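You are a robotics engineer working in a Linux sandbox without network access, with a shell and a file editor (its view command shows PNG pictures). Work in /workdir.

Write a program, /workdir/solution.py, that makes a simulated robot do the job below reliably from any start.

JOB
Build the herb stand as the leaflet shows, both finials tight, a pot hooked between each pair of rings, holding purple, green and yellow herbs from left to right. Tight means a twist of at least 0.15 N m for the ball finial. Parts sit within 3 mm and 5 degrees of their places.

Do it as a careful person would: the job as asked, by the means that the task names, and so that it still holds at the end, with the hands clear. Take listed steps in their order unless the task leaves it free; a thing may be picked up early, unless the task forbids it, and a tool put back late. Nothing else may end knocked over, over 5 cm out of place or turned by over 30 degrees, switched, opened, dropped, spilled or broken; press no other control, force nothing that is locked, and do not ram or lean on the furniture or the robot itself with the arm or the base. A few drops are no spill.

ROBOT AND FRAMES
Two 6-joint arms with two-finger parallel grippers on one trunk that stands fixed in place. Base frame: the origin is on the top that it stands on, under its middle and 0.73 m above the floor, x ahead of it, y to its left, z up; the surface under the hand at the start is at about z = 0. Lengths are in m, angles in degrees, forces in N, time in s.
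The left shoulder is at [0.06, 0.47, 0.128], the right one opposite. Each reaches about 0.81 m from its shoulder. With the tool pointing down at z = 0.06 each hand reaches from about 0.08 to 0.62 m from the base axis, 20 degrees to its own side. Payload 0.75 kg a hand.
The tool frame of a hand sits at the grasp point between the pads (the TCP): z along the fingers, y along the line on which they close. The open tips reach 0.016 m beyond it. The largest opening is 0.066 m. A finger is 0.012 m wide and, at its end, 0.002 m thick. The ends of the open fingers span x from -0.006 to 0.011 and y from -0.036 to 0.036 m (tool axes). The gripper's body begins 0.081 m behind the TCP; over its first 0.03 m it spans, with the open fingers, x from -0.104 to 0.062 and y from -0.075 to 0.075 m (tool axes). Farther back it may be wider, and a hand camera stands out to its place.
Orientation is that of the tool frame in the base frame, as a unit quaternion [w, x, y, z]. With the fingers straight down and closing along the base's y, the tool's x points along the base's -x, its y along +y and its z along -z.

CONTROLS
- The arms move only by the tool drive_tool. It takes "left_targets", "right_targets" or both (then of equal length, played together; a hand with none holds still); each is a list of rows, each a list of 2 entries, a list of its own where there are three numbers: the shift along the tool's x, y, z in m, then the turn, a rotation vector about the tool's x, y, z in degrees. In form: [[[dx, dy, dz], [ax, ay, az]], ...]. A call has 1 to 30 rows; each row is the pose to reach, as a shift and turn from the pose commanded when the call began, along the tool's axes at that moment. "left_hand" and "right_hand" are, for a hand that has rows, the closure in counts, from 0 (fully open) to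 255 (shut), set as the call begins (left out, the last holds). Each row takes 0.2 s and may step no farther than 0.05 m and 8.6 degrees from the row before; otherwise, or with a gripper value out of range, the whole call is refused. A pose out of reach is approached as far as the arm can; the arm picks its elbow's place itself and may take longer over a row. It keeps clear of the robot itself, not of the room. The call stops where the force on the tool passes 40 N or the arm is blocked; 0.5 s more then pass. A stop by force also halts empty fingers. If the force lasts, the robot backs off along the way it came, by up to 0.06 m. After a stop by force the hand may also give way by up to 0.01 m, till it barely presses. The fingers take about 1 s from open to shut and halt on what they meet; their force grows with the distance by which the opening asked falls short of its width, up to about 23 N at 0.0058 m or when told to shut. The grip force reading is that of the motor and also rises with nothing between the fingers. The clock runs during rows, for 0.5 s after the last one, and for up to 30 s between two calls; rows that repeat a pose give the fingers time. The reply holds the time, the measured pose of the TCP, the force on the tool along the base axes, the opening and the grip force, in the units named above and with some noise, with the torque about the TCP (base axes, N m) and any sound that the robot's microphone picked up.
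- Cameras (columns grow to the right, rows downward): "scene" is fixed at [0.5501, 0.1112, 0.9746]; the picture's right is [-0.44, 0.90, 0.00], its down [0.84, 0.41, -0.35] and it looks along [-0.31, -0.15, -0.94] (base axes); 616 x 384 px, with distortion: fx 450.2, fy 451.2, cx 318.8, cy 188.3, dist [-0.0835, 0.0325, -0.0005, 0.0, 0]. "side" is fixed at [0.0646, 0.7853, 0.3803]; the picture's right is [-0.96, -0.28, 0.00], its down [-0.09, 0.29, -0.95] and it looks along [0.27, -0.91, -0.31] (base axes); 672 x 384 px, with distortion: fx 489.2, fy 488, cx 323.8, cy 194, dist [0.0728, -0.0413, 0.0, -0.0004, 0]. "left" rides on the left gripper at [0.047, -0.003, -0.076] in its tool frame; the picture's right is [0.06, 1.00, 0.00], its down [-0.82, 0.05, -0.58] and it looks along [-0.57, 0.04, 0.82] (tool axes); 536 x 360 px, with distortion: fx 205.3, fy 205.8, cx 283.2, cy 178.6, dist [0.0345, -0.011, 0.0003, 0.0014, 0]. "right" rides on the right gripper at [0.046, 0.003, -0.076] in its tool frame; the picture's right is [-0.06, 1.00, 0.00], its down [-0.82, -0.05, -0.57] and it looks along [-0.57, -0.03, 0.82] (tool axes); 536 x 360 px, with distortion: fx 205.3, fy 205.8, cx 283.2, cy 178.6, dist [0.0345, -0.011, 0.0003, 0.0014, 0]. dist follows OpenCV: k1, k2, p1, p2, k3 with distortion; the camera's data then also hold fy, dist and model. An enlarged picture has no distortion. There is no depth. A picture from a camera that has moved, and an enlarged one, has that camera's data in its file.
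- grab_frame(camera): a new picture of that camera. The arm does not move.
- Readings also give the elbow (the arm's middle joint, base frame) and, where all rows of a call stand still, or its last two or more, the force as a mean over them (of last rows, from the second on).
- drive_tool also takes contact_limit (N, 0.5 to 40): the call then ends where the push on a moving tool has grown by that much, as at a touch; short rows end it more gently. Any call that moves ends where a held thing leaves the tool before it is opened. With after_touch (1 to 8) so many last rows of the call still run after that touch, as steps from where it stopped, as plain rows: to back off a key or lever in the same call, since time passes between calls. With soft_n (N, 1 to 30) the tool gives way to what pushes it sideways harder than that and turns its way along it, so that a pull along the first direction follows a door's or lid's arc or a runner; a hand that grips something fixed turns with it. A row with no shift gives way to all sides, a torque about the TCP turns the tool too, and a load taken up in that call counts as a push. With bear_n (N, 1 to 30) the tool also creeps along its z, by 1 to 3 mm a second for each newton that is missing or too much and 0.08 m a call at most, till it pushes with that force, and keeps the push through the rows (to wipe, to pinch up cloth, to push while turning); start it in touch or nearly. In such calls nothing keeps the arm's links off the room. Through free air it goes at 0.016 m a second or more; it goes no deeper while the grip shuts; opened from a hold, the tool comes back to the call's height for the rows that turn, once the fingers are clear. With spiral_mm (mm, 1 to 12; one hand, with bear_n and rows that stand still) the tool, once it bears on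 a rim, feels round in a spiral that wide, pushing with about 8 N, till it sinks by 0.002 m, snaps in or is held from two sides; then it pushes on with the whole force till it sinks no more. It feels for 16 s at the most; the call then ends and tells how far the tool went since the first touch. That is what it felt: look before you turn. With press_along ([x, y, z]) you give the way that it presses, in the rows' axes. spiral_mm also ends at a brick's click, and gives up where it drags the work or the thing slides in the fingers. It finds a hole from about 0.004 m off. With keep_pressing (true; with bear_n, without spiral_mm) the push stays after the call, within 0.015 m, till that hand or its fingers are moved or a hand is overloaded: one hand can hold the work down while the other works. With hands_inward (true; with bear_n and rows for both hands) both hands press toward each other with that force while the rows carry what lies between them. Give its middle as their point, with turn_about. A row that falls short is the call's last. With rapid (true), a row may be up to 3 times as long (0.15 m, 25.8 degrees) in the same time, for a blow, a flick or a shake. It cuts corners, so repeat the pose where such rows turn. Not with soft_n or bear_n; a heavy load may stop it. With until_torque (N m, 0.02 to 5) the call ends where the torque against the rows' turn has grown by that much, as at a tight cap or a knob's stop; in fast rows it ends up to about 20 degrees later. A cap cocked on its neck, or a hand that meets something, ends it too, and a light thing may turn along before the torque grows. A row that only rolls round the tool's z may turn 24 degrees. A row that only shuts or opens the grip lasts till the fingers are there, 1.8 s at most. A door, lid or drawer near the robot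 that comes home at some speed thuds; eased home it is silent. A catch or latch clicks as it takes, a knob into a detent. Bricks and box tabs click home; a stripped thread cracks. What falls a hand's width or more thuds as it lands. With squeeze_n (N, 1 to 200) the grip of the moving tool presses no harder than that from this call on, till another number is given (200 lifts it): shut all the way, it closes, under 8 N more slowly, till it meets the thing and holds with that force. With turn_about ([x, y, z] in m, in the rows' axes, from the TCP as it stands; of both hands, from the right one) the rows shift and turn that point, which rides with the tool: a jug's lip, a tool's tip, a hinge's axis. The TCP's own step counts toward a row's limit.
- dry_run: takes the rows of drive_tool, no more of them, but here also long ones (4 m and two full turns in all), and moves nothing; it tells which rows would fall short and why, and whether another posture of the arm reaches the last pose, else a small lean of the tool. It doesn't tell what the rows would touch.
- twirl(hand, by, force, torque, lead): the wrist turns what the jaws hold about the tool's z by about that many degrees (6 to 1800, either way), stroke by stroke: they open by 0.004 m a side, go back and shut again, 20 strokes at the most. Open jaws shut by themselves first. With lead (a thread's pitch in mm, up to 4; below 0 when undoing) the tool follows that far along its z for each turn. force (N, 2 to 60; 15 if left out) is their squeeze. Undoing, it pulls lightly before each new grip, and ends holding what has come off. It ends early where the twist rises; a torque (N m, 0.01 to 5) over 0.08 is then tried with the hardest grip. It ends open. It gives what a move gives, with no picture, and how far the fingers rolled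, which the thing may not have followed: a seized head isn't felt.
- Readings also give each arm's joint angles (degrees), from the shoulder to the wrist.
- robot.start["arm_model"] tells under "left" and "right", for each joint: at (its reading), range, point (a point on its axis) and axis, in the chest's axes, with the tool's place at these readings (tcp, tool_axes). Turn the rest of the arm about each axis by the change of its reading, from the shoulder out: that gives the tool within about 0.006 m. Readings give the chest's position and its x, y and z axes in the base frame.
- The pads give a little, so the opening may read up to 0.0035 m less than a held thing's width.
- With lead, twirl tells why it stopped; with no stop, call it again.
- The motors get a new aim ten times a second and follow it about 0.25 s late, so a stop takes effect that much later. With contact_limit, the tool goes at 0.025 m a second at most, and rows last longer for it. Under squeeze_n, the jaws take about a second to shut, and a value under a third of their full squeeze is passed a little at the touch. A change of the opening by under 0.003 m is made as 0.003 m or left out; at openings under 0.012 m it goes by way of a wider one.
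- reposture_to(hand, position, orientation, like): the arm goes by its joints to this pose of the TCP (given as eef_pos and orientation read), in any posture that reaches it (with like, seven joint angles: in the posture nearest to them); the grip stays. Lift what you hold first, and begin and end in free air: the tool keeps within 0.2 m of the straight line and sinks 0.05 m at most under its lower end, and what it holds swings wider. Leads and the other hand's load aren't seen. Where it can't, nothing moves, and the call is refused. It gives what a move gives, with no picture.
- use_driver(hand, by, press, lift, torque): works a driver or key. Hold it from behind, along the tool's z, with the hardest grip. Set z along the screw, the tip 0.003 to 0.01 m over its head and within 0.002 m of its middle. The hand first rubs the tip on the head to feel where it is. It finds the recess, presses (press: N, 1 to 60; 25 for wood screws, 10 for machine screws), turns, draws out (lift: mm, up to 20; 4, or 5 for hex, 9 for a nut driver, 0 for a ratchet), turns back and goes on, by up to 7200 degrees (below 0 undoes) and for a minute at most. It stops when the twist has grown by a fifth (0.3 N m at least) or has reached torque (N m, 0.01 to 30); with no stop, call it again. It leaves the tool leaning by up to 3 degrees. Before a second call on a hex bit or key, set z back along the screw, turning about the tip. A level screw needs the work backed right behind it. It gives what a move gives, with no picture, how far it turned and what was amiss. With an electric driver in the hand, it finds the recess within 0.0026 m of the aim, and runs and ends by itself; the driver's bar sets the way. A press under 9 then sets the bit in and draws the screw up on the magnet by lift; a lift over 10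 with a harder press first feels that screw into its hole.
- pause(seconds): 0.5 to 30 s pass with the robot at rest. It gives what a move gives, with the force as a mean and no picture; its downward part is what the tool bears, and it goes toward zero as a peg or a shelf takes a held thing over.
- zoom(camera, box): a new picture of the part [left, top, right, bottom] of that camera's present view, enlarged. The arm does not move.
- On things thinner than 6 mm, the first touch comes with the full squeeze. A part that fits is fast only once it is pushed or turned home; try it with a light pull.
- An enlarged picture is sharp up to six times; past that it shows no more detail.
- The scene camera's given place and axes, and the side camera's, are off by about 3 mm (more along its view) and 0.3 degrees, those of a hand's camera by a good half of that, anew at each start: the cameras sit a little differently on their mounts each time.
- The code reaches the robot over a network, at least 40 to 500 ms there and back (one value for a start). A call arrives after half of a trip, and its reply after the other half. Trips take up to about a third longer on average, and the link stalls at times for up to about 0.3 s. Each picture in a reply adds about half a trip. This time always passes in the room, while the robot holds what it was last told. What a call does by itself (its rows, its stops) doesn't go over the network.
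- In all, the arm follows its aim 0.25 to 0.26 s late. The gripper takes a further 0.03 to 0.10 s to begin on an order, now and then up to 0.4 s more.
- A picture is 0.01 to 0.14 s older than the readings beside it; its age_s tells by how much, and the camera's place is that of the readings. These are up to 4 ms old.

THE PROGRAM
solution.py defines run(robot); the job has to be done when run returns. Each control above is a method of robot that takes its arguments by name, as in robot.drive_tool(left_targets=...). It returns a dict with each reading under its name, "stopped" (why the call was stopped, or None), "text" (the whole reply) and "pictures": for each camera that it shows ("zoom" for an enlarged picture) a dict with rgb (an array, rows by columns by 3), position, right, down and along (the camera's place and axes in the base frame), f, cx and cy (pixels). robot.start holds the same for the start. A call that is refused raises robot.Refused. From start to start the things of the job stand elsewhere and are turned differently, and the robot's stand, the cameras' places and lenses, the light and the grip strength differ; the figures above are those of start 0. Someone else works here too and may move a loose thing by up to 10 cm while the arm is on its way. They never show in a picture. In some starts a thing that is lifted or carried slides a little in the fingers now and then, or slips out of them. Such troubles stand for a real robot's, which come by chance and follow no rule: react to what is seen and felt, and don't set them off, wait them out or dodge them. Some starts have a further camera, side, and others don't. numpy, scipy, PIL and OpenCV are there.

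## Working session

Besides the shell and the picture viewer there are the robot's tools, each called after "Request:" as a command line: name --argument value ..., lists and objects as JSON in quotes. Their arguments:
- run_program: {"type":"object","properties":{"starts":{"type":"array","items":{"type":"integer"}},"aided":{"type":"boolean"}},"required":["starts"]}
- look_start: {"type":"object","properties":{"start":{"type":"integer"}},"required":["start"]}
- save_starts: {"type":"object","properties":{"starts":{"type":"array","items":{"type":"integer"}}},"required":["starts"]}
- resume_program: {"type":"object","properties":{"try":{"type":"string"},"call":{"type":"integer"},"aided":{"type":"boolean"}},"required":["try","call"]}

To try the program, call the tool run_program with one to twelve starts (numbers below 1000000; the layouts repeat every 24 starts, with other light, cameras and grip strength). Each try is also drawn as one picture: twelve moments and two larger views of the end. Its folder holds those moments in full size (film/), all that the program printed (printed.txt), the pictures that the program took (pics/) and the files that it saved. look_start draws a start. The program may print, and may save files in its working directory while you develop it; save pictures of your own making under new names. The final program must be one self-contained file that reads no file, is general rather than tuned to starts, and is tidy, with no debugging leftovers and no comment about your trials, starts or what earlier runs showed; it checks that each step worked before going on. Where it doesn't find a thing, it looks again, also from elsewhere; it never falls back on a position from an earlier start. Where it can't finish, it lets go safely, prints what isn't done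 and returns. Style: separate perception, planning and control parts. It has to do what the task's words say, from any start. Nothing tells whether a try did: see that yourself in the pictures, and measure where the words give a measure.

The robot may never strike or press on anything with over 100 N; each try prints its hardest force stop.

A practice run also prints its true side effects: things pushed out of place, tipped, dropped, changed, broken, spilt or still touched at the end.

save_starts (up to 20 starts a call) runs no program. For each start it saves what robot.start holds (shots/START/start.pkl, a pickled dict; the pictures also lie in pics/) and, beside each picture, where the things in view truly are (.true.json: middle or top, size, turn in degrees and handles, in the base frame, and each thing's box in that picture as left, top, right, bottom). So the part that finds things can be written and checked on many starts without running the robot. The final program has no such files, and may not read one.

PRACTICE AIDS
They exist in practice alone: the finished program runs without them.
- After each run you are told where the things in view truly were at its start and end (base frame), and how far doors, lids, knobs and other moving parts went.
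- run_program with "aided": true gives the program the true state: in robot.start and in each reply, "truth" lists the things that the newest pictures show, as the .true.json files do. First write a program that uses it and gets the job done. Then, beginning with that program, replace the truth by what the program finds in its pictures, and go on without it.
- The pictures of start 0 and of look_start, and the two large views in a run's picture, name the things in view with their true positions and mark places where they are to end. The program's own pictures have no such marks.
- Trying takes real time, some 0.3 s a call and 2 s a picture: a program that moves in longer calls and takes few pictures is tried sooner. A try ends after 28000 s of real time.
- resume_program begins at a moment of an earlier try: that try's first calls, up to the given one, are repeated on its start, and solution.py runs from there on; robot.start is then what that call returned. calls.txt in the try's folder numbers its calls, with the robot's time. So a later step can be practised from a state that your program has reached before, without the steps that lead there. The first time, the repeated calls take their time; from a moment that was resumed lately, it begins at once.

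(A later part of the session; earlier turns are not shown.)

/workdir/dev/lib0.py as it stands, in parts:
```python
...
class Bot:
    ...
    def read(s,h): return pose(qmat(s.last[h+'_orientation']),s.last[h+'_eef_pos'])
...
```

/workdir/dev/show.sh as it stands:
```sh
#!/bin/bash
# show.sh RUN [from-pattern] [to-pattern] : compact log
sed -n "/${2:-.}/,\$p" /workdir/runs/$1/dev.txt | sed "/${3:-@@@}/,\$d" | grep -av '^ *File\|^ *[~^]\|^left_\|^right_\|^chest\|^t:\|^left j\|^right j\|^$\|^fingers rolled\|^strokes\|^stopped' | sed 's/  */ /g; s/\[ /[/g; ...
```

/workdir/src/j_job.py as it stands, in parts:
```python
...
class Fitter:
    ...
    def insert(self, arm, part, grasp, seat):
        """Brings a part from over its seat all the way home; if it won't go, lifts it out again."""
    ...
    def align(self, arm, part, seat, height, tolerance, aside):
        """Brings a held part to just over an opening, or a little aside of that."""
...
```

```bash
cd /workdir; cat src/i_job.py src/j_job.py
```

```text
# ======================================================================================
# The job: finding the parts
# ======================================================================================

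KIT = {ROUND_RAILS: 1, SQUARE_RAILS: 1, POTS: 3, HERBS: 3, POSTS: 2, PLATES: 1, FINIALS: 2}
HOLDERS = [(POSTS, (HOLDER_X, s * HOLDER_Y, BOARD_TOP)) for s in BOTH] + [(PLATES, (PLATE_HOLDER_X, 0, BOARD_TOP))]
COLOURS = ("purple", "green", "yellow")


class Scout:
    """Moves the arms out of the way or to good viewpoints, and has the eyes find what is missing."""

    def __init__(self, world, eyes, arms):
        self.world, self.eyes, self.arms = world, eyes, arms
        self.not_found = {}

    def park(self, hand):
        arm, goal = self.arms[hand], pose((0.34, SIDE[hand] * 0.45, 0.3), pointing_down())
        if apart(arm.pose, goal)[0] > 0.04:
            arm.travel(goal, None if arm.limb.held else WIDEST)

    def park_both(self):
        """Parks the hands; one may have to wait till the other is out of its way."""
        with contextlib.suppress(NoWay):
            self.park("left")
        self.park("right")
        self.park("left")

    def watch(self, hand, points, but=()):
        """Brings a free hand to where it has a good view of some points; tells whether it got there."""
        for tool in self.arms[hand].planner.vantages(hand, points, but)[:5]:
            with contextlib.suppress(NoWay):
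                self.arms[hand].travel(tool, WIDEST)
                return True
        return False

    def viewpoints(self):
        """Yields camera after camera: the fixed ones with the arms parked, then the hands' from over the table."""
        self.park_both()
        yield from (camera for camera in ("scene", "side", "scene") if camera in self.eyes.whole)
        for hand in HANDS:
            for x, y in ((0.24, 0.3), (0.36, 0.3), (0.33, 0.14), (0.2, 0.1)):
                with contextlib.suppress(NoWay):
                    self.arms[hand].travel(pose((x, SIDE[hand] * y, 0.28), pointing_down(0, 15)))
                    if self.world.board is not None:
                        self.eyes.look([hand])
                    yield hand
            self.park(hand)

    def survey(self):
        world, eyes = self.world, self.eyes
        eyes.find_mounts()
        camera = next((camera for camera in self.viewpoints() if eyes.find_board(camera)), None)
        if camera is None:
            raise Trouble("the foot of the stand is not to be seen")
        eyes.find_leaflet([eyes.shoot(camera)])
        for hand in HANDS:
            for at, yaw in (((-0.08, 0.14, 0.23), 0), ((-0.03, 0.2, 0.24), -90)):
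                with contextlib.suppress(NoWay):
                    self.arms[hand].travel(world.board.world @ pose(np.multiply(at, [1, SIDE[hand], 1]), pointing_down(SIDE[hand] * yaw)))
                    eyes.look([hand])
                    self.check_holders(hand)
            self.park(hand)
        self.search()

    def missing(self):
        return {kind: count - len(self.world.of_kind(kind)) for kind, count in KIT.items() if len(self.world.of_kind(kind)) < count}

    def check_holders(self, camera, may_lean=False):
        """Looks whether missing parts stand in the board's holders. A post that has slipped back into one may lean."""
        world, eyes = self.world, self.eyes
        for kind, home in HOLDERS:
            part = Part(kind, world.board.world @ pose(np.array(home) * MM))
            part.spotter = camera
            known = any(np.linalg.norm(other.middle - part.middle) < 0.02 for other in world.of_kind(kind))
            if kind in self.missing() and not known and eyes.faces(camera, part.middle) and not eyes.doubted(camera, part):
                part.doubt_on_floor(0.6, 1.5)
                if (eyes.presence(camera, part) or 0) > 0.7 or (may_lean and kind is POSTS and eyes.leans(camera, part)):
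                    world.parts.append(part)

    def search(self):
        """Looks for the parts of the kit whose places aren't known."""
        world = self.world
        for round_, camera in enumerate(self.viewpoints()):
            view = self.eyes.shoot(camera)
            if camera == "side":
                self.eyes.orient([view], view.camera)
            self.check_holders(camera, may_lean=camera != "scene")
            for kind, count in self.missing().items():
                likely = kind in RAILS and round_ == 0
                near = apply(world.board.world, (-0.125 if likely else 0, 0, 0))
                self.eyes.spot(camera, view, kind, count, near, 0.15 if likely else 0.7)
            if not self.missing():
                break
        else:
            self.eyes.disproved.clear()
        self.not_found = self.missing()
        self.park_both()
        herbs = [herb for herb in world.of_kind(HERBS) if herb.colour is None]
        left = [colour for colour in COLOURS if colour not in [herb.colour for herb in world.of_kind(HERBS)]]
        names = max(itertools.permutations(left, len(herbs)), key=lambda order: sum(h.bloom.get(c, 0.1) for h, c in zip(herbs, order)))
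        for herb, colour in zip(herbs, names):
            herb.colour = colour

    def review(self, seat):
        """With the arms parked, checks that the foot and the loose parts are still where they were, and looks for those that aren't.

        A post or plate that stands, and a part that is at its seat, show too little from above to be judged.
        """
        self.park_both()
        self.eyes.follow_foot("scene")
        for part in self.world.loose():
            if not seat.near(part) and not (part.kind in (POSTS, PLATES) and part.upright):
                part.doubt_on_floor(2, 1 if part.kind in RAILS else 4, 2)
                share = self.eyes.presence("scene", part)
                if share is not None and share < 0.45:
                    self.world.parts.remove(part)
        if self.missing() and (seat.kind in self.missing() or self.missing() != self.not_found):
            self.search()

    def confirm(self, part):
        """Has the nearer hand take a close look at a part."""
        hand = "left" if part.middle[1] > 0 else "right"
        if self.watch(hand, part.corners(), [part]):
            part.doubt_on_floor(2.5, 1 if part.kind in RAILS else 4, 2)
            if part not in self.eyes.look([hand], [part], [(hand, part.corners())]):
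                raise Lost(part, "is not where it seemed to be")
            self.park(hand)


# ======================================================================================
# The job: taking parts up and setting them down
# ======================================================================================

class Handler:
    def __init__(self, world, eyes, planner):
        self.world, self.eyes, self.planner = world, eyes, planner

    def reach(self, arm, part, grasp, start):
        """Brings the open hand round a part. Gives False if the part was found a little elsewhere, so that the plan has to be made anew."""
        kind, hold = part.kind, (arm.name, grasp)
        part.local = part.local @ self.planner.spin_for(part, start, hold)
        planned, back = part.world, pose(-Z * standoff(kind, grasp))
        arm.travel(planned @ grasp.tool @ back, grasp.opening)
        part.doubt_on_floor(2.5, 1 if kind in RAILS else 4, 2)
        if part not in self.eyes.look([arm.name], [part], [(arm.name, part.corners())]):
            raise Lost(part, "is not where it was")
        if kind.likenesses and self.eyes.agreement < 0.85:
            self.eyes.reconsider(arm.name, part)
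        moved, turned = apart(planned, part.world)
        if moved > 0.008 or turned > 10 or not self.planner.rate(part, Place(part.world, start.way, start.spare - 0.5), [hold]):
            return False
        arm.slide(part.world @ grasp.tool @ back)
        try:
            arm.slide(part.world @ grasp.tool @ pose(-Z * 0.005))
            part.doubt_on_floor(1, 0.3 if kind in RAILS else 2, 1.5)
            self.eyes.look([arm.name], [part])
            arm.settle(part.world @ grasp.tool, [grasp.point], 0.8 * MM, 1.5 * MM)
        except NoWay:
            if max(arm.miss(part.world @ grasp.tool, [grasp.point])) > 0.005:
                raise
        return True

    def seize(self, arm, part, grasp):
        """Shuts the hand on a part; if it isn't between the fingers, opens and draws back. Tells whether it was."""
        arm.grip(0.0, squeeze_n=FULL_SQUEEZE)
        if grasp.catches(arm.limb.gap):
            return True
        self.draw_back(arm, part, grasp)
        return False

    def carry(self, arm, part, grasp):
        """Lets a part ride on the hand that has shut on it; the pads have squared it and put it in their middle."""
        part.ride_on(arm.limb.hand)
        part.grasp, part.spotter, arm.limb.held = grasp, None, part
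        off = twist_to(pose(grasp.point), part.local @ grasp.tool @ pose(grasp.point)) * [1, 0, 1, 0, 1, 0]
        part.local = nudge(pose(grasp.point), off) @ pose(-grasp.point) @ inverse(grasp.tool)

    def pick(self, arm, part, grasp, start):
        """Takes a part up; gives False if the plan has to be made anew."""
        if not self.reach(arm, part, grasp, start):
            return False
        if not self.seize(arm, part, grasp):
            raise Lost(part, "was not caught")
        self.carry(arm, part, grasp)
        level = part.middle[2]
        arm.slide(shifted(arm.pose, start.way[0]), 0.01)
        self.check_hold(arm)
        if part.middle[2] - level < start.way[0][2] - 0.022:
            arm.sink(max(part.middle[2] - level, 0.001))
            self.draw_back(arm, part, grasp)
            raise Trouble(f"the {part.name} slid in the {arm.name} hand and was put back")
        return True

    def check_hold(self, arm, scale=1.0, also=(), close_ups=(), watchers=()):
        """Looks how the held part lies in the fingers."""
        part = arm.limb.held
        for _ in range(2):
            part.doubt_in_hand(scale)
            part.unseen = part not in self.eyes.look([arm.name, *watchers], [part, *also], close_ups)
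            if not part.unseen:
                return
        raise Unseen(f"the {part.name} is not to be seen in the {arm.name} hand")

    def open_hand(self, arm, grasp):
        part, arm.limb.held = arm.limb.held, None
        if part is not None:
            part.ride_on(None)
            part.grasp = None
        arm.grip(grasp.opening)

    def draw_back(self, arm, part, grasp):
        """Lets go and takes the fingers clear of the part, or as far as the arm reaches."""
        self.open_hand(arm, grasp)
        way = line(arm.pose, arm.pose @ pose(-Z * standoff(part.kind, grasp)))
        reachable = arm.limb.kin.slack(arm.limb.joints_for(way)) > min(-1, arm.limb.kin.slack(arm.limb.q))
        if reachable.any():
            arm.slide(way[reachable][-1])

    def turned_to_suit(self, arm, place):
        """The pose at a place for the part that a hand holds."""
        part = arm.limb.held
        spin = self.planner.spin_for(part, place, (arm.name, part.grasp))
        if spin is None:
            raise NoWay(f"the {arm.name} arm can't bring the {part.name} there as it is held")
        return place.at @ spin

    def put_down(self, arm, place):
        part, at = arm.limb.held, self.turned_to_suit(arm, place)
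        arm.travel(shifted(at, Z * 0.014) @ inverse(part.local))
        with contextlib.suppress(Unseen):
            self.check_hold(arm)
        arm.settle(shifted(at, Z * 0.005) @ inverse(part.local), [part.grasp.point], 2 * MM, 2 * MM)
        arm.sink(max(part.world[2, 3] - at[2, 3], 0) + 0.001)
        self.draw_back(arm, part, part.grasp)
        part.put(at)
        part.doubt_on_floor(2, 4, 2)
        if part not in self.eyes.look([arm.name], [part]):
            raise Lost(part, "did not stay where it was put")

    def hand_over(self, giver, taker, place, grasp):
        """Passes a part from one hand to the other in the air."""
        part = giver.limb.held
        giver.travel(self.turned_to_suit(giver, place) @ inverse(part.local))
        self.check_hold(giver)
        spin = self.planner.spin_for(part, Place(part.world, spare=0, slope=90), (taker.name, grasp))
        if spin is None:
            raise NoWay(f"the {taker.name} arm can't take the {part.name} over")
        part.local = part.local @ spin
        taker.travel(part.world @ grasp.tool @ pose(-Z * 0.11), grasp.opening)
        for back in (standoff(part.kind, grasp), 0.005):
            taker.slide(part.world @ grasp.tool @ pose(-Z * back))
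            self.check_hold(giver, watchers=[taker.name])
        taker.settle(part.world @ grasp.tool, [grasp.point], 0.8 * MM, 1.5 * MM)
        if not self.seize(taker, part, grasp):
            taker.slide(taker.pose @ pose(-Z * 0.07))
            raise Trouble(f"the {taker.name} hand did not catch the {part.name}")
        back = standoff(part.kind, part.grasp)
        self.open_hand(giver, part.grasp)
        self.carry(taker, part, grasp)
        giver.slide(giver.pose @ pose(-Z * back))
        self.check_hold(taker)

    def set_aside(self, arm):
        """Puts a held part down wherever it can be done."""
        for place in self.planner.resting_places(arm.limb.held):
            with contextlib.suppress(NoWay):
                self.put_down(arm, place)
            if arm.limb.held is None:
                return
        raise NoWay(f"there is no place to set the {arm.limb.held.name} down")


# ======================================================================================
# The job: fitting parts
# ======================================================================================

class Fitter:
    """Brings a held part into its seat by eye, while the free hand watches from the side."""

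    HOVER = 0.004
    SWING, THREAD_PITCH, RUNNING_SQUEEZE = 165.0, 0.00125, 10
    BINDING_TWIST, AIMED_TWIST, LEAST_TWIST = 0.08, 0.38, 0.26

    def __init__(self, eyes, scout, handler):
        self.eyes, self.scout, self.handler = eyes, scout, handler
        self.watchers = []

    def fit(self, arm, seat):
        part, grasp, other = arm.limb.held, arm.limb.held.grasp, OTHER[arm.name]
        seat.spin = inverse(seat.where()) @ self.handler.turned_to_suit(arm, seat.place())
        self.watchers = []
        try:
            arm.travel(seat.above(seat.top) @ inverse(part.local))
            self.watchers = [other] if self.scout.watch(other, self.spots(part, other), [part, *seat.mates]) else []
            self.insert(arm, part, grasp, seat)
        except Lost as loss:
            if not seat.near(part):
                raise
            print(f"{seat.name}: {loss}")
        self.handler.draw_back(arm, part, grasp)
        self.inspect(arm, part, seat)
        self.scout.park(other)

    def insert(self, arm, part, grasp, seat):
        """Brings a part from over its seat all the way home; if it won't go, lifts it out again."""
        try:
            for gate, tolerance in seat.gates:
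< truncated lines 310-337 >
...d in self.watchers]
        for hand in HANDS if part.kind in RAILS else [arm.name]:
            spot = self.spots(part, hand)
            cameras = [arm.name, "scene"] if part.kind in RAILS else [arm.name]
            close_ups += [(camera, spot) for camera in cameras if self.eyes.faces(camera, spot.mean(0))]
        for mate in seat.mates:
            mate.doubt(mate.world, 0.2, 0.15)
        self.handler.check_hold(arm, scale, seat.mates, close_ups, self.watchers)

    def align(self, arm, part, seat, height, tolerance, aside):
        """Brings a held part to just over an opening, or a little aside of that."""
        for round_ in range(4):
            self.look_at_seat(arm, seat, 1.0 if round_ == 0 else 0.3)
            goal, keys = shifted(seat.above(height), aside) @ inverse(part.local), apply(part.local, part.kind.keys)
            across, up = arm.miss(goal, keys)
            if apart(arm.pose, goal)[1] > 20:
                raise Trouble(f"the {part.name} lies otherwise in the {arm.name} hand than planned")
            if round_ and across < 1.5 * tolerance and up < 0.003:
                return
            far = across > 0.004 or up > 0.005
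            if far:
                arm.slide(goal, 0.006)
            arm.settle(goal, keys, tolerance)
            if tolerance > 1 * MM and across < 0.008:
                return

    def pass_gate(self, arm, part, seat, gate):
        """Lowers a held part through an opening; tells whether it went. The plate's slot has no lead-in, so the plate is steered."""
        depth, steered = seat.height(part).max() - gate + 0.004, part.kind is PLATES
        for step in [0.0015] * (math.ceil(depth / 0.0015) + 4) if steered else (max(depth, 0.001), 0.003, 0.003):
            off = (seat.above(0) - part.world)[:3, 3] * [1, 1, 0]
            arm.sink(step, steered * np.clip(0.7 * off, -MM, MM))
            if seat.height(part).max() < gate - seat.entry:
                break
        self.look_at_seat(arm, seat, 0.5)
        return seat.height(part).max() < gate - 0.7 * seat.entry

    def enter(self, arm, part, seat, gate, tolerance):
        for aside in (0 * X, 0 * X, Y, -Y, X, -X):
            self.align(arm, part, seat, gate + self.HOVER, tolerance, aside * 1.5 * tolerance)
            if self.pass_gate(arm, part, seat, gate):
                return
            arm.slide(shifted(arm.pose, Z * (gate + 2 * self.HOVER - seat.height(part).min())), 0.008)
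        raise Trouble(f"the {part.name} would not go in")

    def lower_home(self, arm, part, seat):
        """Lowers a held part the rest of the way, till its seat bears it."""
        if seat.height(part).mean() > 0.008:
            arm.slide(seat.above(0.005) @ inverse(part.local), 0.005, False)
        for _ in range(3):
            before = seat.height(part).mean()
            arm.sink(np.clip(before + 0.001, 0.002, 0.006))
            if seat.height(part).mean() < 0.0005 or before - seat.height(part).mean() < 0.0008:
                break

    def screw_on(self, arm, part, grasp, seat):
        """Runs a finial down its stud, stroke by stroke, and tightens it. One that binds too early is turned back for a new start."""
        self.handler.open_hand(arm, grasp)
        self.scout.park(OTHER[arm.name])
        self.watchers, jams, bound, sunk = [], 0, False, 0.0
        for stroke in range(20):
            arm.roll((self.SWING if jams > 1 else -self.SWING) - arm.rolled)
            self.centre_over(arm, part, grasp, sunk)
            part.tight = bound and not jams and self.tighten(arm, grasp)
            if part.tight:
                return
            arm.grip(0.0, squeeze_n=self.RUNNING_SQUEEZE)
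            if not grasp.catches(arm.limb.gap):
                raise Lost(part, "has come off its stud")
            if jams > 1:
                arm.roll(-self.SWING - arm.rolled)
            height, before = seat.height(part).max(), arm.rolled
            if stroke >= 3 and height > 0.006:
                arm.sink(0.0015)
            bound = arm.roll(self.SWING - before, until_torque=self.BINDING_TWIST)
            sunk = self.THREAD_PITCH * (arm.rolled - before) / 360
            arm.grip(grasp.opening)
            part.put(seat.above(max(height - sunk, 0)))
            jams = jams + 1 if bound and height > 0.004 else 0
        raise Trouble(f"the {part.name} would not tighten")

    def centre_over(self, arm, part, grasp, sunk):
        """Follows a finial down its stud with the open hand, and keeps the hand on its axis."""
        arm.sink(max(sunk, 0.0001))
        part.doubt(part.world, (0.5, 0.5, 1.5), 0.5)
        if part not in self.eyes.look([arm.name], [part]):
            raise Lost(part, "is not to be seen on its stud")
        goal = pose(apply(part.world, grasp.tool[:3, 3]), pointing_down(heading(-arm.pose[:3, 0])))
        across, up = arm.miss(goal, [grasp.point])
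        if across > 0.0012 or up > 0.003 or angle_between(arm.pose[:3, 2], -Z) > 2:
            arm.settle(goal, [grasp.point], 0.7 * MM, 1.5 * MM)

    def tighten(self, arm, grasp):
        """Turns a finial on in small steps till the wrist feels the twist, or as far as the grip allows; tells whether it is tight.

        Some of the twist that is felt is only friction, so well over the least twist is asked. Ends with the hand open.
        """
        arm.roll(5, 2)
        idle, most = arm.twist, 0.0
        arm.grip(0.0, squeeze_n=FULL_SQUEEZE)
        for _ in range(25):
            before = arm.twist
            arm.roll(3, 1)
            most = max(most, (before + arm.twist) / 2 - idle)
            if most >= self.AIMED_TWIST:
                break
        arm.grip(grasp.opening)
        return most >= self.LEAST_TWIST

    def inspect(self, arm, part, seat):
        """Looks whether a part that was let go sits in its place; if so, it belongs to the stand from now on."""
        hands, sightings = [arm.name, *self.watchers], []
        for height, scale in [(0, 1), (0, 3)] + [(gate - seat.entry, 3) for gate, _ in seat.gates]:
            part.put(seat.above(height))
            part.doubt(part.world, np.array([1, 1, 2]) * scale, 1.5 * scale)
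            if part in self.eyes.look(hands, [part], [(hand, part.corners()) for hand in hands]):
                if seat.holds(part):
                    part.ride_on(self.eyes.world.foot)
                    seat.part = part
                    return
                sightings.append((self.eyes.agreement, part.world))
        if not sightings:
            raise Lost(part, "did not stay in its place")
        part.put(max(sightings, key=lambda sighting: sighting[0])[1])
        raise Trouble(f"the {part.name} does not sit right")


# ======================================================================================
# The job: the leaflet's steps
# ======================================================================================

STEPS = ("left post", "right post", "name plate", "square rail", "round rail", "left finial", "right finial",
         "left pot", "middle pot", "right pot", "purple herb", "green herb", "yellow herb")


class Job:
    ATTEMPTS = 18

    def __init__(self, robot):
        self.world = world = World(robot.start)
        self.eyes, self.planner = Eyes(robot, world), Planner(world)
        self.arms = {hand: Arm(robot, world, self.planner, hand) for hand in HANDS}
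        self.scout = Scout(world, self.eyes, self.arms)
        self.handler = Handler(world, self.eyes, self.planner)
        self.fitter = Fitter(self.eyes, self.scout, self.handler)
        self.seats = []

    def leaflet_steps(self):
        """Yields the seats in the leaflet's order; each is worked out from the parts that are in place by then."""
        foot, posts, pots = self.world.foot, [], []
        for s in BOTH:
            yield (seat := Seat("post", POSTS, foot, (SOCKET_X, s * SOCKET_Y, FOOT_TOP), [(SOCKET_TOP - FOOT_TOP, 0.35)]))
            posts.append(seat.part)
        yield Seat("name plate", PLATES, foot, (SLOT_X, 0, FOOT_TOP), [(SLOT_TOP - FOOT_TOP, 0.35)])
        yield RailSeat("square rail", SQUARE_RAILS, foot, (0, 0, FOOT_TOP + COLLAR_TOP + 8),
                       [(STUD_TOP - COLLAR_TOP, 1.2), (SHOULDER - COLLAR_TOP, 0.35)], posts)
        yield (rail := RailSeat("round rail", ROUND_RAILS, foot, (0, 0, FOOT_TOP + SHOULDER + 8), [(STUD_TOP - SHOULDER, 0.4)], posts))
        thread = STUD_TOP - SHOULDER - EYE_HEIGHT
        for post in posts:
            yield StudSeat("finial", FINIALS, post, (0, 0, -thread), [(thread, 0.4)], [post])
        for y in POT_PLACES:
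            yield (seat := HookSeat("pot", POTS, rail.part, (-HOOK_X, y, 5.9 - HOOK_UNDERSIDE), [(17, 0.6)], [rail.part]))
            pots.append(seat.part)
        for pot, colour in zip(pots, COLOURS):
            yield Seat(f"{colour} herb", HERBS, pot, (0, 0, 2), [(POT_RIM - 2, 1.2)], [pot], colour)

    @contextlib.contextmanager
    def trying(self, part, hold, place):
        """Tells the planner if something goes wrong with a hold at a place."""
        ratings = self.planner.rate(part, place, [hold]).values()
        try:
            yield self.arms[hold[0]]
        except Trouble as trouble:
            self.planner.failures[hold[0]] += [(rating.tool, 6 if isinstance(trouble, NoWay) else 1.5) for rating in ratings]
            raise

    def advance(self, seat):
        """Brings a part to a seat, or one leg of the way."""
        self.scout.review(seat)
        for hand, arm in self.arms.items():
            if (part := arm.limb.held) is not None:
                goal = seat.place()
                leg = seat.takes(part) and not part.unseen and self.planner.route(part, {(hand, part.grasp): Rating(0)}, goal)
                return self.follow(part, leg, seat, goal) if leg else self.handler.set_aside(arm)
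        parts = sorted(filter(seat.takes, self.world.loose()), key=lambda part: apart(part.world, seat.where())[0])
        if not parts:
            raise Missing(f"no {seat.name} is to be found")
        if self.resume(parts[0], seat) or self.fetch(parts, seat, 1.0) or self.fetch(parts, seat, 0.5):
            return None
        for part in parts:
            self.scout.confirm(part)
        if not (self.fetch(parts, seat, 0.5) or self.make_room(parts[0]) or self.fetch(parts, seat, 0.0)):
            raise Lost(parts[0], "can't be brought to its place from where it seems to be")
        return None

    def resume(self, part, seat):
        """Goes on with a finial that is on its stud already; tells whether there is one."""
        on_stud = part.kind is FINIALS and seat.near(part) and part.upright
        holds = self.planner.rate(part, seat.place()) if on_stud else {}
        if holds:
            hold = min(holds, key=lambda hold: holds[hold].cost)
            with self.trying(part, hold, seat.place()) as arm:
                self.fitter.screw_on_anew(arm, part, hold[1], seat)
        return bool(holds)

    def fetch(self, parts, seat, spare):
        """Takes up the first of some parts for which there is a way, and goes its first leg; tells whether there was one."""
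        goal = seat.place(spare)
        for part in parts:
            way = goal.way if seat.near(part) else [Z * (0.045 if part.kind is POSTS else 0.03)]
            start = Place(part.world, way, spare)
            if leg := self.planner.route(part, self.planner.rate(part, start), goal):
                with self.trying(part, leg.hold, start) as arm:
                    picked = self.handler.pick(arm, part, leg.hold[1], start)
                if picked:
                    self.follow(part, leg, seat, goal)
                return True
        return False

    def follow(self, part, leg, seat, goal):
        """Brings a held part to the end of a leg."""
        with self.trying(part, leg.hold, leg.place) as arm:
            if leg.place is goal:
                self.fitter.fit(arm, seat)
            elif leg.taker:
                self.handler.hand_over(arm, self.arms[leg.taker[0]], leg.place, leg.taker[1])
            else:
                self.handler.put_down(arm, leg.place)

    def make_room(self, part):
        """Sets aside a small part that stands close to one that can't be grasped; tells whether there was one."""
        distances = {other: np.linalg.norm(other.middle - part.middle) for other in self.world.loose() if other is not part}
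        for other in sorted(distances, key=distances.get):
            start = Place(other.world, spare=0.5)
            holds = self.planner.rate(other, start) if other.kind in (POTS, HERBS, FINIALS) and distances[other] < 0.12 else {}
            if holds:
                hold = min(holds, key=lambda hold: holds[hold].cost)
                with self.trying(other, hold, start) as arm:
                    if self.handler.pick(arm, other, hold[1], start):
                        self.handler.set_aside(arm)
                return True
        return False

    def forget(self, part):
        """Gives up a part that is lost, so that it will be looked for."""
        for limb in self.world.limbs.values():
            if limb.held is part:
                limb.held = None
        self.world.parts.remove(part)
        self.eyes.disproved.append(part)
        part.ride_on(None)

    def fill(self, seat):
        self.planner.failures.clear()
        patience = self.ATTEMPTS
        while seat.part is None:
            if patience <= 0:
                raise Trouble(f"the {seat.name} could not be fitted")
            patience -= 1
            try:
                self.advance(seat)
            except SETBACKS as trouble:
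                print(f"{seat.name}: {trouble}")
                if isinstance(trouble, Lost):
                    self.forget(trouble.part)
                patience -= 3 * isinstance(trouble, Missing)

    def build(self):
        self.scout.survey()
        for seat in self.leaflet_steps():
            self.seats.append(seat)
            self.fill(seat)

    def stand_back(self):
        """Sets down whatever is held, and takes the hands clear of the stand."""
        for hand, _ in itertools.product(HANDS, range(3)):
            try:
                if self.arms[hand].limb.held is not None:
                    self.scout.park(OTHER[hand])
                    self.handler.set_aside(self.arms[hand])
            except Lost as loss:
                self.forget(loss.part)
            except SETBACKS as trouble:
                print(trouble)
        for _ in range(2):
            with contextlib.suppress(*SETBACKS):
                self.scout.park_both()

    def undone(self):
        return STEPS[sum(seat.part is not None for seat in self.seats):]


def run(robot):
    job = Job(robot)
    try:
        job.build()
    except (*SETBACKS, robot.Refused) as trouble:
        print(f"Stopped: {trouble}.")
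    finally:
        job.stand_back()
        print(f"Not done: {', '.join(job.undone())}." if job.undone() else "The herb stand is built.")
```

```bash
cd /workdir; grep -an "square rail\|step" runs/036_start158/dev.txt | head -30 | cut -c1-200; W=170 dev/show.sh 036_start158 "step 3 " "STOPPED" | head -120
```

```text
7:   [21] recognise square rail 1.00 [265. -35.  25.] tilt 0 head 0
23:   square rail ~ square rail [ 1.3  0.  -1. ] yaw 0 tilt 0 0 
32:=== step 1 post at call 31 t 33.6
51:=== step 2 post at call 89 t 157.2
70:=== step 3 name plate at call 141 t 215.6
96:=== step 4 square rail at call 222 t 320.5
98:ROUTE square rail at [265. -35.  25.] tilt 0 spare 1.0: ('right', 1, 0.8, 'direct')
99:   [237] look r d0.5/0.26 marks 0.70 | square rail 0.95/307 d4.4/0.5 E(0.2 4.6 -0.9 t0/0)
100:   [240] look r d0.7/0.06 marks 0.59 | square rail 0.93/161 d0.3/0.1 E(0.3 4.9 -0.8 t0/0)
103:   [244] look r d0.9/0.05 marks 0.87 | square rail 0.93/134 d0.5/0.3 E(0.2 4.2 -1.2 t1/1)
105:   [252] look r d2.8/0.43 l d1.8/0.35 marks 0.94 | square rail 0.75/938 d2.6/0.9 E(-1.8 0.1 0.1 t1/1) | post 0.79/139 d0.7/0.2 | post 0.78/41 d0.4/0.2
108:   [264] look r d1.1/0.12 l d0.3/0.18 marks 0.91 | square rail 0.75/932 d0.3/0.2 E(-1.4 0.2 0.2 t0/1) | post 0.85/128 d0.4/0.1 | post 0.80/45 d0.4/0.2
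110:   [270] look r d0.4/0.05 l d0.2/0.04 marks 0.91 | square rail 0.76/931 d0.1/0.0 E(-1.5 1.0 0.7 t0/1) | post 0.85/130 d0.4/0.1 | post 0.78/46 d0.2/0.1
112:   [279] look r d0.9/0.08 l d0.6/0.09 marks 0.91 | square rail 0.69/894 d0.4/0.2 E(-1.5 0.1 0.8 t0/0) | post 0.76/158 d0.3/0.2 | post 0.74/38 d0.0/0.0
114:   [293] look r d1.0/0.07 l d0.6/0.10 marks 0.91 | square rail 0.72/883 d0.1/0.1 E(-1.5 0.1 0.3 t0/0) | post 0.74/164 d0.0/0.0 | post 0.76/38 d0.1/0.1
116:   [304] look r d0.8/0.10 l d0.4/0.06 marks 0.92 | square rail 0.68/903 d0.1/0.1 E(-2.1 0.6 0.9 t1/0) | post 0.81/144 d0.1/0.0 | post 0.78/45 d0.1/0.1
121:   [316] look r d0.6/0.03 l d0.4/0.05 marks 0.91 | square rail 0.67/892 d0.3/2.9 E(-1.6 0.9 0.9 t3/3) | post 0.73/192 d0.1/0.1 | post 0.71/35 d0.1/0.1
123:   [323] look r d0.9/0.08 l d0.2/0.09 marks 0.90 | square rail 0.73/939 d0.8/0.3 E(-2.0 0.2 0.6 t4/3) | post 0.80/133 d0.4/0.1 | post 0.68/38 d0.2/0.1
125:   [340] look r d0.9/0.20 l d0.6/0.11 marks 0.92 | square rail 0.66/911 d0.3/2.7 E(-2.2 0.2 -0.0 t2/2) | post 0.76/153 d0.1/0.1 | post 0.64/44 d0.1/0.0
127:   [358] look r d0.9/0.21 l d0.4/0.07 marks 0.91 | square rail 0.69/914 d0.1/0.0 E(-1.3 0.5 -0.2 t0/0) | post 0.76/157 d0.1/0.1 | post 0.74/34 d0.0/0.0
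129:   [367] look r d1.4/0.09 l d0.4/0.05 marks 0.90 | square rail 0.71/897 d0.1/0.1 E(-1.9 0.1 -0.1 t0/0) | post 0.77/156 d0.1/0.0 | post 0.77/39 d0.0/0.0
134:   [383] look r d0.9/0.15 l d0.4/0.07 marks 0.92 | square rail 0.68/899 d0.4/2.4 E(-1.8 0.8 0.5 t3/3) | post 0.78/190 d0.2/0.1 | post 0.71/35 d0.3/0.2
136:   [390] look r d0.8/0.13 l d0.1/0.04 marks 0.89 | square rail 0.74/940 d0.8/0.2 E(-1.4 1.0 0.8 t3/3) | post 0.85/124 d0.3/0.1 | post 0.74/43 d0.4/0.2
138:   [401] look r d1.4/0.45 l d0.6/0.13 marks 0.90 | square rail 0.74/911 d0.7/3.7 E(-0.5 0.9 -0.7 t3/3) | post 0.84/142 d0.3/0.1 | post 0.76/33 d0.3/0.2
139:square rail: the right arm can't reach that far
140:square rail: the right arm has no clear way
141:square rail: the right arm has no clear way
142:square rail: the right arm has no clear way
143:square rail: the right arm has no clear way
144:square rail: the right arm has no clear way
=== step 3 name plate at call 141 t 215.6
 [143] foot [-0.3 -0.1 0. ] r[-0. -0. 0.1] scene says [0.2 0. 0. ] r[-0. -0. 0.] 0.99
ROUTE name plate at [474. -35. 26.] tilt 0 spare 1.0: ('right', 2, 1.1, 'direct')
 [156] r d1.3/0.11 m 0.93 | name plate 0.97/87 d1.5/0.4 E(0.2 1.2 -0.8 t0/0)
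 [159] r d0.6/0.05 m 0.91 | name plate 0.97/70 d0.1/0.1 E(0.1 1.2 -0.8 t0/0)
 settle 3.5/9.4 -> 0.74/0.1 in 8
 gripped 4.9 33.0
 [170] r d0.9/0.13 m 0.79 | name plate 1.00/54 d0.4/0.4 E(0.5 1.8 -1.9 t1/1)
 watcher True [-255. -2. 131.]
 [177] r d1.3/0.36 l d1.7/0.48 m 0.76 | name plate 0.98/320 d1.1/1.0 E(0.4 -0.0 0.5 t2/1)
 settle 1.1/1.8 -> 0.30/1.4 in 6
 [188] r d0.7/0.11 l d0.9/0.09 m 0.82 | name plate 0.98/199 d0.3/0.1 E(0.5 0.3 0.3 t0/1)
 settle 0.8/0.7 -> 0.50/1.0 in 10
 [202] r d0.8/0.10 l d0.5/0.08 m 0.79 | name plate 0.97/199 d0.0/0.0 E(0.6 -0.2 -0.4 t0/0)
 sink 1.5 went 2.0 F [0.7, 0.7, 2.4]
 sink 1.5 went 1.4 F [0.9, 0.1, 2.6]
 sink 1.5 went 1.9 F [1.0, 1.2, 3.5]
 sink 1.5 went 0.3 F [-0.9, -0.2, 3.0]
 sink 1.5 went 2.0 F [1.3, 0.0, 2.1]
 sink 1.5 went 1.5 F [0.9, -0.6, 2.0]
 [212] r d0.8/0.09 l d0.4/0.09 m 0.81 | name plate 0.96/183 d0.4/0.1 E(0.5 -0.1 0.5 t0/0)
 gate True [-4.48 -4.57]
 sink 6.0 went 5.9 F [0.4, 1.0, 1.8]
 sink 2.5 went 1.1 F [0.6, 0.5, 6.5]
 [220] r d0.6/0.12 l d0.4/0.07 m 0.84 | name plate 0.99/174 d0.4/0.1 E(0.9 0.4 -0.2 t0/0)
 SEATED True [-0.34 -0.3 -0.18 -0.08 0.01 -0.07]
=== step 4 sqrail at call 222 t 320.5
 [224] foot [0.5 0.2 0. ] r[0. 0. 0.1] scene says [0.2 -0.1 0. ] r[0. 0. 0.] 0.99
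ROUTE sqrail at [265. -35. 25.] tilt 0 spare 1.0: ('right', 1, 0.8, 'direct')
 [237] r d0.5/0.26 m 0.70 | sqrail 0.95/307 d4.4/0.5 E(0.2 4.6 -0.9 t0/0)
 [240] r d0.7/0.06 m 0.59 | sqrail 0.93/161 d0.3/0.1 E(0.3 4.9 -0.8 t0/0)
 settle 2.0/4.5 -> 0.69/0.2 in 1
 gripped 11.3 32.6
 [244] r d0.9/0.05 m 0.87 | sqrail 0.93/134 d0.5/0.3 E(0.2 4.2 -1.2 t1/1)
 watcher True [-147. 36. 79.]
 [252] r d2.8/0.43 l d1.8/0.35 m 0.94 | sqrail 0.75/938 d2.6/0.9 E(-1.8 0.1 0.1 t1/1) | post 0.79/139 d0.7/0.2 | post 0.78/41 d0.4/0.2
 settle 1.6/1.5 -> 0.38/1.9 in 4
 sink 7.5 went 7.0 F [9.2, 10.4, 2.0]
 [264] r d1.1/0.12 l d0.3/0.18 m 0.91 | sqrail 0.75/932 d0.3/0.2 E(-1.4 0.2 0.2 t0/1) | post 0.85/128 d0.4/0.1 | post 0.80/45 d0.4/0.2
 gate True [-2.84 -4.72]
 [270] r d0.4/0.05 l d0.2/0.04 m 0.91 | sqrail 0.76/931 d0.1/0.0 E(-1.5 1.0 0.7 t0/1) | post 0.85/130 d0.4/0.1 | post 0.78/46 d0.2/0.1
 settle 0.6/1.9 -> 0.15/2.0 in 2
 [279] r d0.9/0.08 l d0.6/0.09 m 0.91 | sqrail 0.69/894 d0.4/0.2 E(-1.5 0.1 0.8 t0/0) | post 0.76/158 d0.3/0.2 | post 0.74/38 d0.0/0.0
 settle 1.2/2.4 -> 0.51/1.3 in 8
 [293] r d1.0/0.07 l d0.6/0.10 m 0.91 | sqrail 0.72/883 d0.1/0.1 E(-1.5 0.1 0.3 t0/0) | post 0.74/164 d0.0/0.0 | post 0.76/38 d0.1/0.1
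 settle 1.4/1.1 -> 0.49/2.4 in 5
 [304] r d0.8/0.10 l d0.4/0.06 m 0.92 | sqrail 0.68/903 d0.1/0.1 E(-2.1 0.6 0.9 t1/0) | post 0.81/144 d0.1/0.0 | post 0.78/45 d0.1/0.1
 settle 0.8/2.2 -> 0.35/1.3 in 3
 sink 6.9 went 5.2 F [3.0, 3.0, -1.3]
 sink 3.0 went 1.0 F [6.8, 8.2, 2.8]
 sink 3.0 went 3.7 F [5.6, 8.3, 2.4]
 [316] r d0.6/0.03 l d0.4/0.05 m 0.91 | sqrail 0.67/892 d0.3/2.9 E(-1.6 0.9 0.9 t3/3) | post 0.73/192 d0.1/0.1 | post 0.71/35 d0.1/0.1
 gate False [-14.85 0.68]
 [323] r d0.9/0.08 l d0.2/0.09 m 0.90 | sqrail 0.73/939 d0.8/0.3 E(-2.0 0.2 0.6 t4/3) | post 0.80/133 d0.4/0.1 | post 0.68/38 d0.2/0.1
 settle 0.5/3.1 -> 0.52/2.1 in 10
 [340] r d0.9/0.20 l d0.6/0.11 m 0.92 | sqrail 0.66/911 d0.3/2.7 E(-2.2 0.2 -0.0 t2/2) | post 0.76/153 d0.1/0.1 | post 0.64/44 d0.1/0.0
 settle 1.2/3.3 -> 0.43/0.6 in 11
 [358] r d0.9/0.21 l d0.4/0.07 m 0.91 | sqrail 0.69/914 d0.1/0.0 E(-1.3 0.5 -0.2 t0/0) | post 0.76/157 d0.1/0.1 | post 0.74/34 d0.0/0.0
 settle 1.1/0.3 -> 0.26/0.5 in 3
 [367] r d1.4/0.09 l d0.4/0.05 m 0.90 | sqrail 0.71/897 d0.1/0.1 E(-1.9 0.1 -0.1 t0/0) | post 0.77/156 d0.1/0.0 | post 0.77/39 d0.0/0.0
 settle 0.7/1.6 -> 0.51/1.5 in 7
 sink 6.7 went 3.1 F [8.0, 10.9, 3.2]
 sink 3.0 went 3.0 F [7.5, 10.0, 2.6]
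 sink 3.0 went 2.8 F [7.2, 9.9, 1.5]
 [383] r d0.9/0.15 l d0.4/0.07 m 0.92 | sqrail 0.68/899 d0.4/2.4 E(-1.8 0.8 0.5 t3/3) | post 0.78/190 d0.2/0.1 | post 0.71/35 d0.3/0.2
 gate False [-13.66 0.7 ]
 [390] r d0.8/0.13 l d0.1/0.04 m 0.89 | sqrail 0.74/940 d0.8/0.2 E(-1.4 1.0 0.8 t3/3) | post 0.85/124 d0.3/0.1 | post 0.74/43 d0.4/0.2
 settle 1.8/1.3 -> 0.06/1.7 in 4
 [401] r d1.4/0.45 l d0.6/0.13 m 0.90 | sqrail 0.74/911 d0.7/3.7 E(-0.5 0.9 -0.7 t3/3) | post 0.84/142 d0.3/0.1 | post 0.76/33 d0.3/0.2
sqrail: the right arm can't reach that far
sqrail: the right arm has no clear way
sqrail: the right arm has no clear way
sqrail: the right arm has no clear way
sqrail: the right arm has no clear way
sqrail: the right arm has no clear way
sqrail: the right arm has no clear way
sqrail: the right arm has no clear way
sqrail: the right arm has no clear way
sqrail: the right arm has no clear way
sqrail: the right arm has no clear way
sqrail: the right arm has no clear way
sqrail: the right arm has no clear way
sqrail: the right arm has no clear way
sqrail: the right arm has no clear way
sqrail: the right arm has no clear way
sqrail: the right arm has no clear way
sqrail: the right arm has no clear way
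```

```bash
cd /workdir; sed -n 305,340p src/j_job.py | head -0; python3 - <<'E'
import re
s=open('/workdir/src/j_job.py').read()
i=s.index('    def insert(');j=s.index('    def align(')
print(s[i:j])
E
cat src/h_ctrl.py
```

```text
    def insert(self, arm, part, grasp, seat):
        """Brings a part from over its seat all the way home; if it won't go, lifts it out again."""
        try:
            for gate, tolerance in seat.gates:
                self.enter(arm, part, seat, gate, tolerance)
            if part.kind is FINIALS:
                self.screw_on(arm, part, grasp, seat)
            else:
                self.lower_home(arm, part, seat)
        except Trouble as trouble:
            if arm.limb.held is not None and not isinstance(trouble, Lost):
                arm.slide(shifted(arm.pose, Z * (seat.top - seat.height(part).min() + 0.03 * part.unseen)), 0.008)
            raise

    def screw_on_anew(self, arm, part, grasp, seat):
        """Goes on with a finial that stands on its stud."""
        if self.handler.reach(arm, part, grasp, seat.place()):
            with contextlib.suppress(Lost):
                self.screw_on(arm, part, grasp, seat)
            self.handler.draw_back(arm, part, grasp)
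            self.inspect(arm, part, seat)

    def spots(self, part, hand):
        """Points round those of a part's key points that lie on a hand's side."""
        keys = apply(part.world, part.kind.keys)
        side = SIDE[hand] * keys[:, 1]
        return np.concatenate([key + box(0, 0, 0.02, 0.02, -0.025, 0.025) for key in keys[side > side.max() - 0.1]])

    def look_at_seat(self, arm, seat, scale):
        """Looks closely at a held part and at what it is to meet."""
        part = arm.limb.held
        close_ups = [(hand, self.spots(part, hand)) for hand in self.watchers]
        for hand in HANDS if part.kind in RAILS else [arm.name]:
            spot = self.spots(part, hand)
            cameras = [arm.name, "scene"] if part.kind in RAILS else [arm.name]
            close_ups += [(camera, spot) for camera in cameras if self.eyes.faces(camera, spot.mean(0))]
        for mate in seat.mates:
            mate.doubt(mate.world, 0.2, 0.15)
        self.handler.check_hold(arm, scale, seat.mates, close_ups, self.watchers)



# ======================================================================================
# Control: driving an arm
# ======================================================================================

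FULL_SQUEEZE = 200


class Trouble(Exception):
    """A step did not go as planned; it may be tried anew."""


class NoWay(Trouble):
    """An arm can't get to a pose, or was stopped on its way."""


class Unseen(Trouble):
    """A held part can't be made out in the pictures."""


class Missing(Trouble):
    """A part was searched for from everywhere, in vain."""


class Lost(Trouble):
    """A part is not where it was thought to be."""

    def __init__(self, part, how):
        super().__init__(f"the {part.name} {how}")
        self.part = part


# Besides the troubles above, a fit may break down numerically on a poor picture.
SETBACKS = (Trouble, ValueError, ArithmeticError, cv2.error)


class Arm:
    """Drives one arm to true poses.

    Each joint trails its aim by a sag, and by its friction times a drag that goes from -1 to 1
    with the way the joint last moved. Both are followed from the readings while the arm is free.
    """

    FRICTION = np.array([0.12, 0.65, 0.35, 0.15, 0.25, 0.25])
    MOST_LAG = 5.0

    def __init__(self, robot, world, planner, name):
        self.robot, self.world, self.planner, self.name = robot, world, planner, name
        self.limb = world.limbs[name]
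        self.command, self.wanted, self.free = self.limb.read, self.limb.q, True
        self.sag, self.drag = np.zeros(6), np.zeros(6)
        self.reply = robot.start

    @property
    def pose(self):
        return self.limb.hand.world

    @property
    def aim(self):
        return self.limb.kin.solve(self.command)

    @property
    def rolled(self):
        """The last joint's angle about the tool's z."""
        return self.limb.kin.sense * self.aim[5]

    @property
    def twist(self):
        """The torque that resists a roll about the tool's z."""
        return -float(np.dot(self.reply[f"{self.name}_torque"], self.pose[:3, 2]))

    def observe(self, dragged=False):
        """Splits how far the joints trail into sag and drag; the drag is known for the joints that just moved."""
        if np.abs(self.aim - self.limb.q).max() > self.MOST_LAG:
            self.take_over()
        lag = self.aim - self.limb.q
        self.drag = np.where(dragged, self.drag, np.clip((lag - self.sag) / self.FRICTION, -1, 1))
        self.sag, self.wanted = lag - self.FRICTION * self.drag, self.limb.q

    def take_over(self):
        """Takes up the command anew after the robot has changed it by itself."""
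        self.wanted, self.command = self.limb.q, self.limb.kin.forward(self.limb.q + self.sag + self.FRICTION * self.drag)
        if "is now the measured one" in self.reply["text"]:
            self.command = self.limb.read

    def send(self, twists, **options):
        """Sends twists from the commanded pose as the rows of one call; gives the reason if they were not all played."""
        rows = [[t[:3].tolist(), (t[3:] / DEG).tolist()] for t in twists]
        try:
            self.reply = self.robot.drive_tool(**{f"{self.name}_targets": rows}, **options)
        except self.robot.Refused as refusal:
            raise NoWay(f"a move of the {self.name} arm was refused: {refusal}") from refusal
        for hand, limb in self.world.limbs.items():
            limb.note(tool_pose(self.reply, hand), self.reply[f"{hand}_finger_gap"])
        self.command = nudge(self.command, twists[-1])
        reason = self.reply["stopped"] or ("out of reach" if "out of reach" in self.reply["text"] else None)
        if reason:
            self.free = False
            self.take_over()
        if self.limb.held is not None and self.limb.gap < self.limb.held.grasp.width * 0.4 - 0.0005:
            raise Lost(self.limb.held, f"has left the {self.name} hand")
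        return reason

    def play(self, aims, **options):
        """Sends aims for the joints."""
        poses = list(self.limb.kin.forward(np.array(aims)))
        if apart(self.command, poses[0])[0] > 0.045 or apart(self.command, poses[0])[1] > 8:
            poses[:1] = line(self.command, poses[0], 0.03)
        while poses:
            twists = [twist_to(self.command, p) for p in poses[:30]]
            twists = list(itertools.takewhile(lambda t: np.linalg.norm(t[3:]) < 150 * DEG, twists))
            poses = poses[len(twists):]
            if reason := self.send(twists, **options):
                raise NoWay(f"the {self.name} arm was stopped: {reason}")

    def run(self, path, free=True, **options):
        """Moves through joint readings; free tells that the hand touches nothing at the end."""
        if self.free:
            self.observe()
        aims, stroke = [], np.zeros(6)
        for q in path:
            step, self.wanted = q - self.wanted, q
            self.drag = np.clip(self.drag + step / 0.15, -1, 1)
            stroke = np.where(stroke * step < 0, step, stroke + step)
            aims.append(q + self.sag + self.FRICTION * self.drag)
        self.free = False
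        self.play(aims, **options)
        if free:
            self.free = True
            self.observe(np.abs(stroke) > 0.5)

    def paced(self, legs, speed=0.03):
        """Rows along legs of joint readings, which slow down at the end of each leg."""
        rows = []
        for leg in legs:
            tools = self.limb.kin.forward(leg)
            steps = [apart(a, b) for a, b in zip(tools, tools[1:])]
            marks = np.cumsum([0] + [max(distance / speed, angle / 6, 1e-6) for distance, angle in steps])
            if marks[-1] > 0.01:
                count = math.ceil(marks[-1])
                at = np.linspace(0, marks[-1], count + 1)[1:]
                at = np.r_[at[:-1], marks[-1] - np.array([0.4, 0]) * marks[-1] / count]
                rows += list(np.array([np.interp(at, marks, joint) for joint in leg.T]).T)
        return rows or [legs[-1][-1]]

    def closure(self, gap):
        return {} if gap is None else {f"{self.name}_hand": int(round(255 * (1 - min(gap / WIDEST, 1))))}

    def travel(self, goal, gap=None):
        """Goes to a pose by a way that is clear of all things."""
        way = self.planner.way_to(self.name, goal, max(gap or 0, self.limb.gap))
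        if way is None:
            raise NoWay(f"the {self.name} arm has no clear way")
        self.run(self.paced(way), **self.closure(gap))

    @property
    def meant(self):
        """The pose that the hand would have if nothing were in its way."""
        return self.pose if self.free else self.limb.true_pose(self.wanted)

    def slide(self, goal, speed=0.015, free=True, **options):
        """Goes straight to a pose."""
        q = self.limb.joints_for(np.concatenate([self.meant[None], line(self.meant, goal, 0.005)]))
        if self.limb.kin.slack(q[-1]) < min(-1, self.limb.kin.slack(q[0])):
            raise NoWay(f"the {self.name} arm can't reach that far")
        self.run(self.paced([q], speed), free, **options)

    def miss(self, goal, points):
        """How far points that ride with the tool are from where they would be at the goal: across, and in height."""
        off = apply(self.pose, points) - apply(goal, points)
        return np.linalg.norm(off[:, :2], axis=1).max(), np.abs(off[:, 2]).max()

    def settle(self, goal, points, tolerance, leeway=2.5 * MM):
        """Comes down on a pose again and again, so that friction always acts alike, till the points are in place."""
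        first = None
        for attempt in range(12):
            now, wanted = apply(self.pose, points), apply(goal, points)
            middle, gain = now.mean(0), 1.0 if attempt == 0 else 0.6
            shift = (wanted.mean(0) - middle) * [1, 1, self.miss(goal, points)[1] > leeway]
            spin = rotvec(goal[:3, :3] @ self.pose[:3, :3].T)
            spin[:2] *= np.linalg.norm(spin[:2]) > 0.6 * DEG
            command = pose(middle + gain * shift, Rotation.from_rotvec(gain * spin).as_matrix()) @ pose(-middle) @ self.command
            aim, up = self.limb.kin.solve(np.array([command, shifted(command, Z * 0.007)]))
            past = up + 2 * self.FRICTION * np.sign(up - aim) * [0, 1, 1, 0, 1, 0]
            self.play([past, past] + [aim + share * (up - aim) for share in (1, 0.5, 0.2, 0)])
            self.free, first = True, first if attempt else command
            across, height = self.miss(goal, points)
            if across < tolerance * (1 + 0.1 * attempt) and height < leeway:
                break
            if apart(first, command)[0] > 0.022:
                self.play(self.limb.kin.solve(np.array([shifted(first, Z * 0.007)] * 2)))
                raise NoWay(f"something holds the {self.name} hand back")

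    def sink(self, depth, aside=0.0):
        """Moves the command down, and aside to make up for a drift. All else is left as it is, so that a settled hand stays true."""
        if self.free:
            self.observe()
        self.wanted, self.free = self.limb.joints_for(shifted(self.meant, -Z * depth)), False
        shares = np.linspace(0, 1, max(math.ceil(depth / 0.003), 1) + 1)[1:]
        self.play(self.limb.kin.solve(np.array([shifted(self.command, (aside - Z * depth) * share) for share in shares])))

    def roll(self, degrees, step=20, **options):
        """Turns the last joint alone, about the tool's z; tells whether something stopped it."""
        shares = np.linspace(0, 1, math.ceil(abs(degrees) / step + 0.001) + 1)[1:]
        reason = self.send(np.outer(shares, np.r_[0, 0, 0, Z * degrees * DEG]), **options)
        self.wanted = np.r_[self.wanted[:5], self.limb.q[5]]
        return bool(reason and self.reply["stopped"])

    def grip(self, gap, **options):
        """Opens or shuts the fingers where the hand is."""
        self.play([self.aim] * 5, **self.closure(gap), **options)
```

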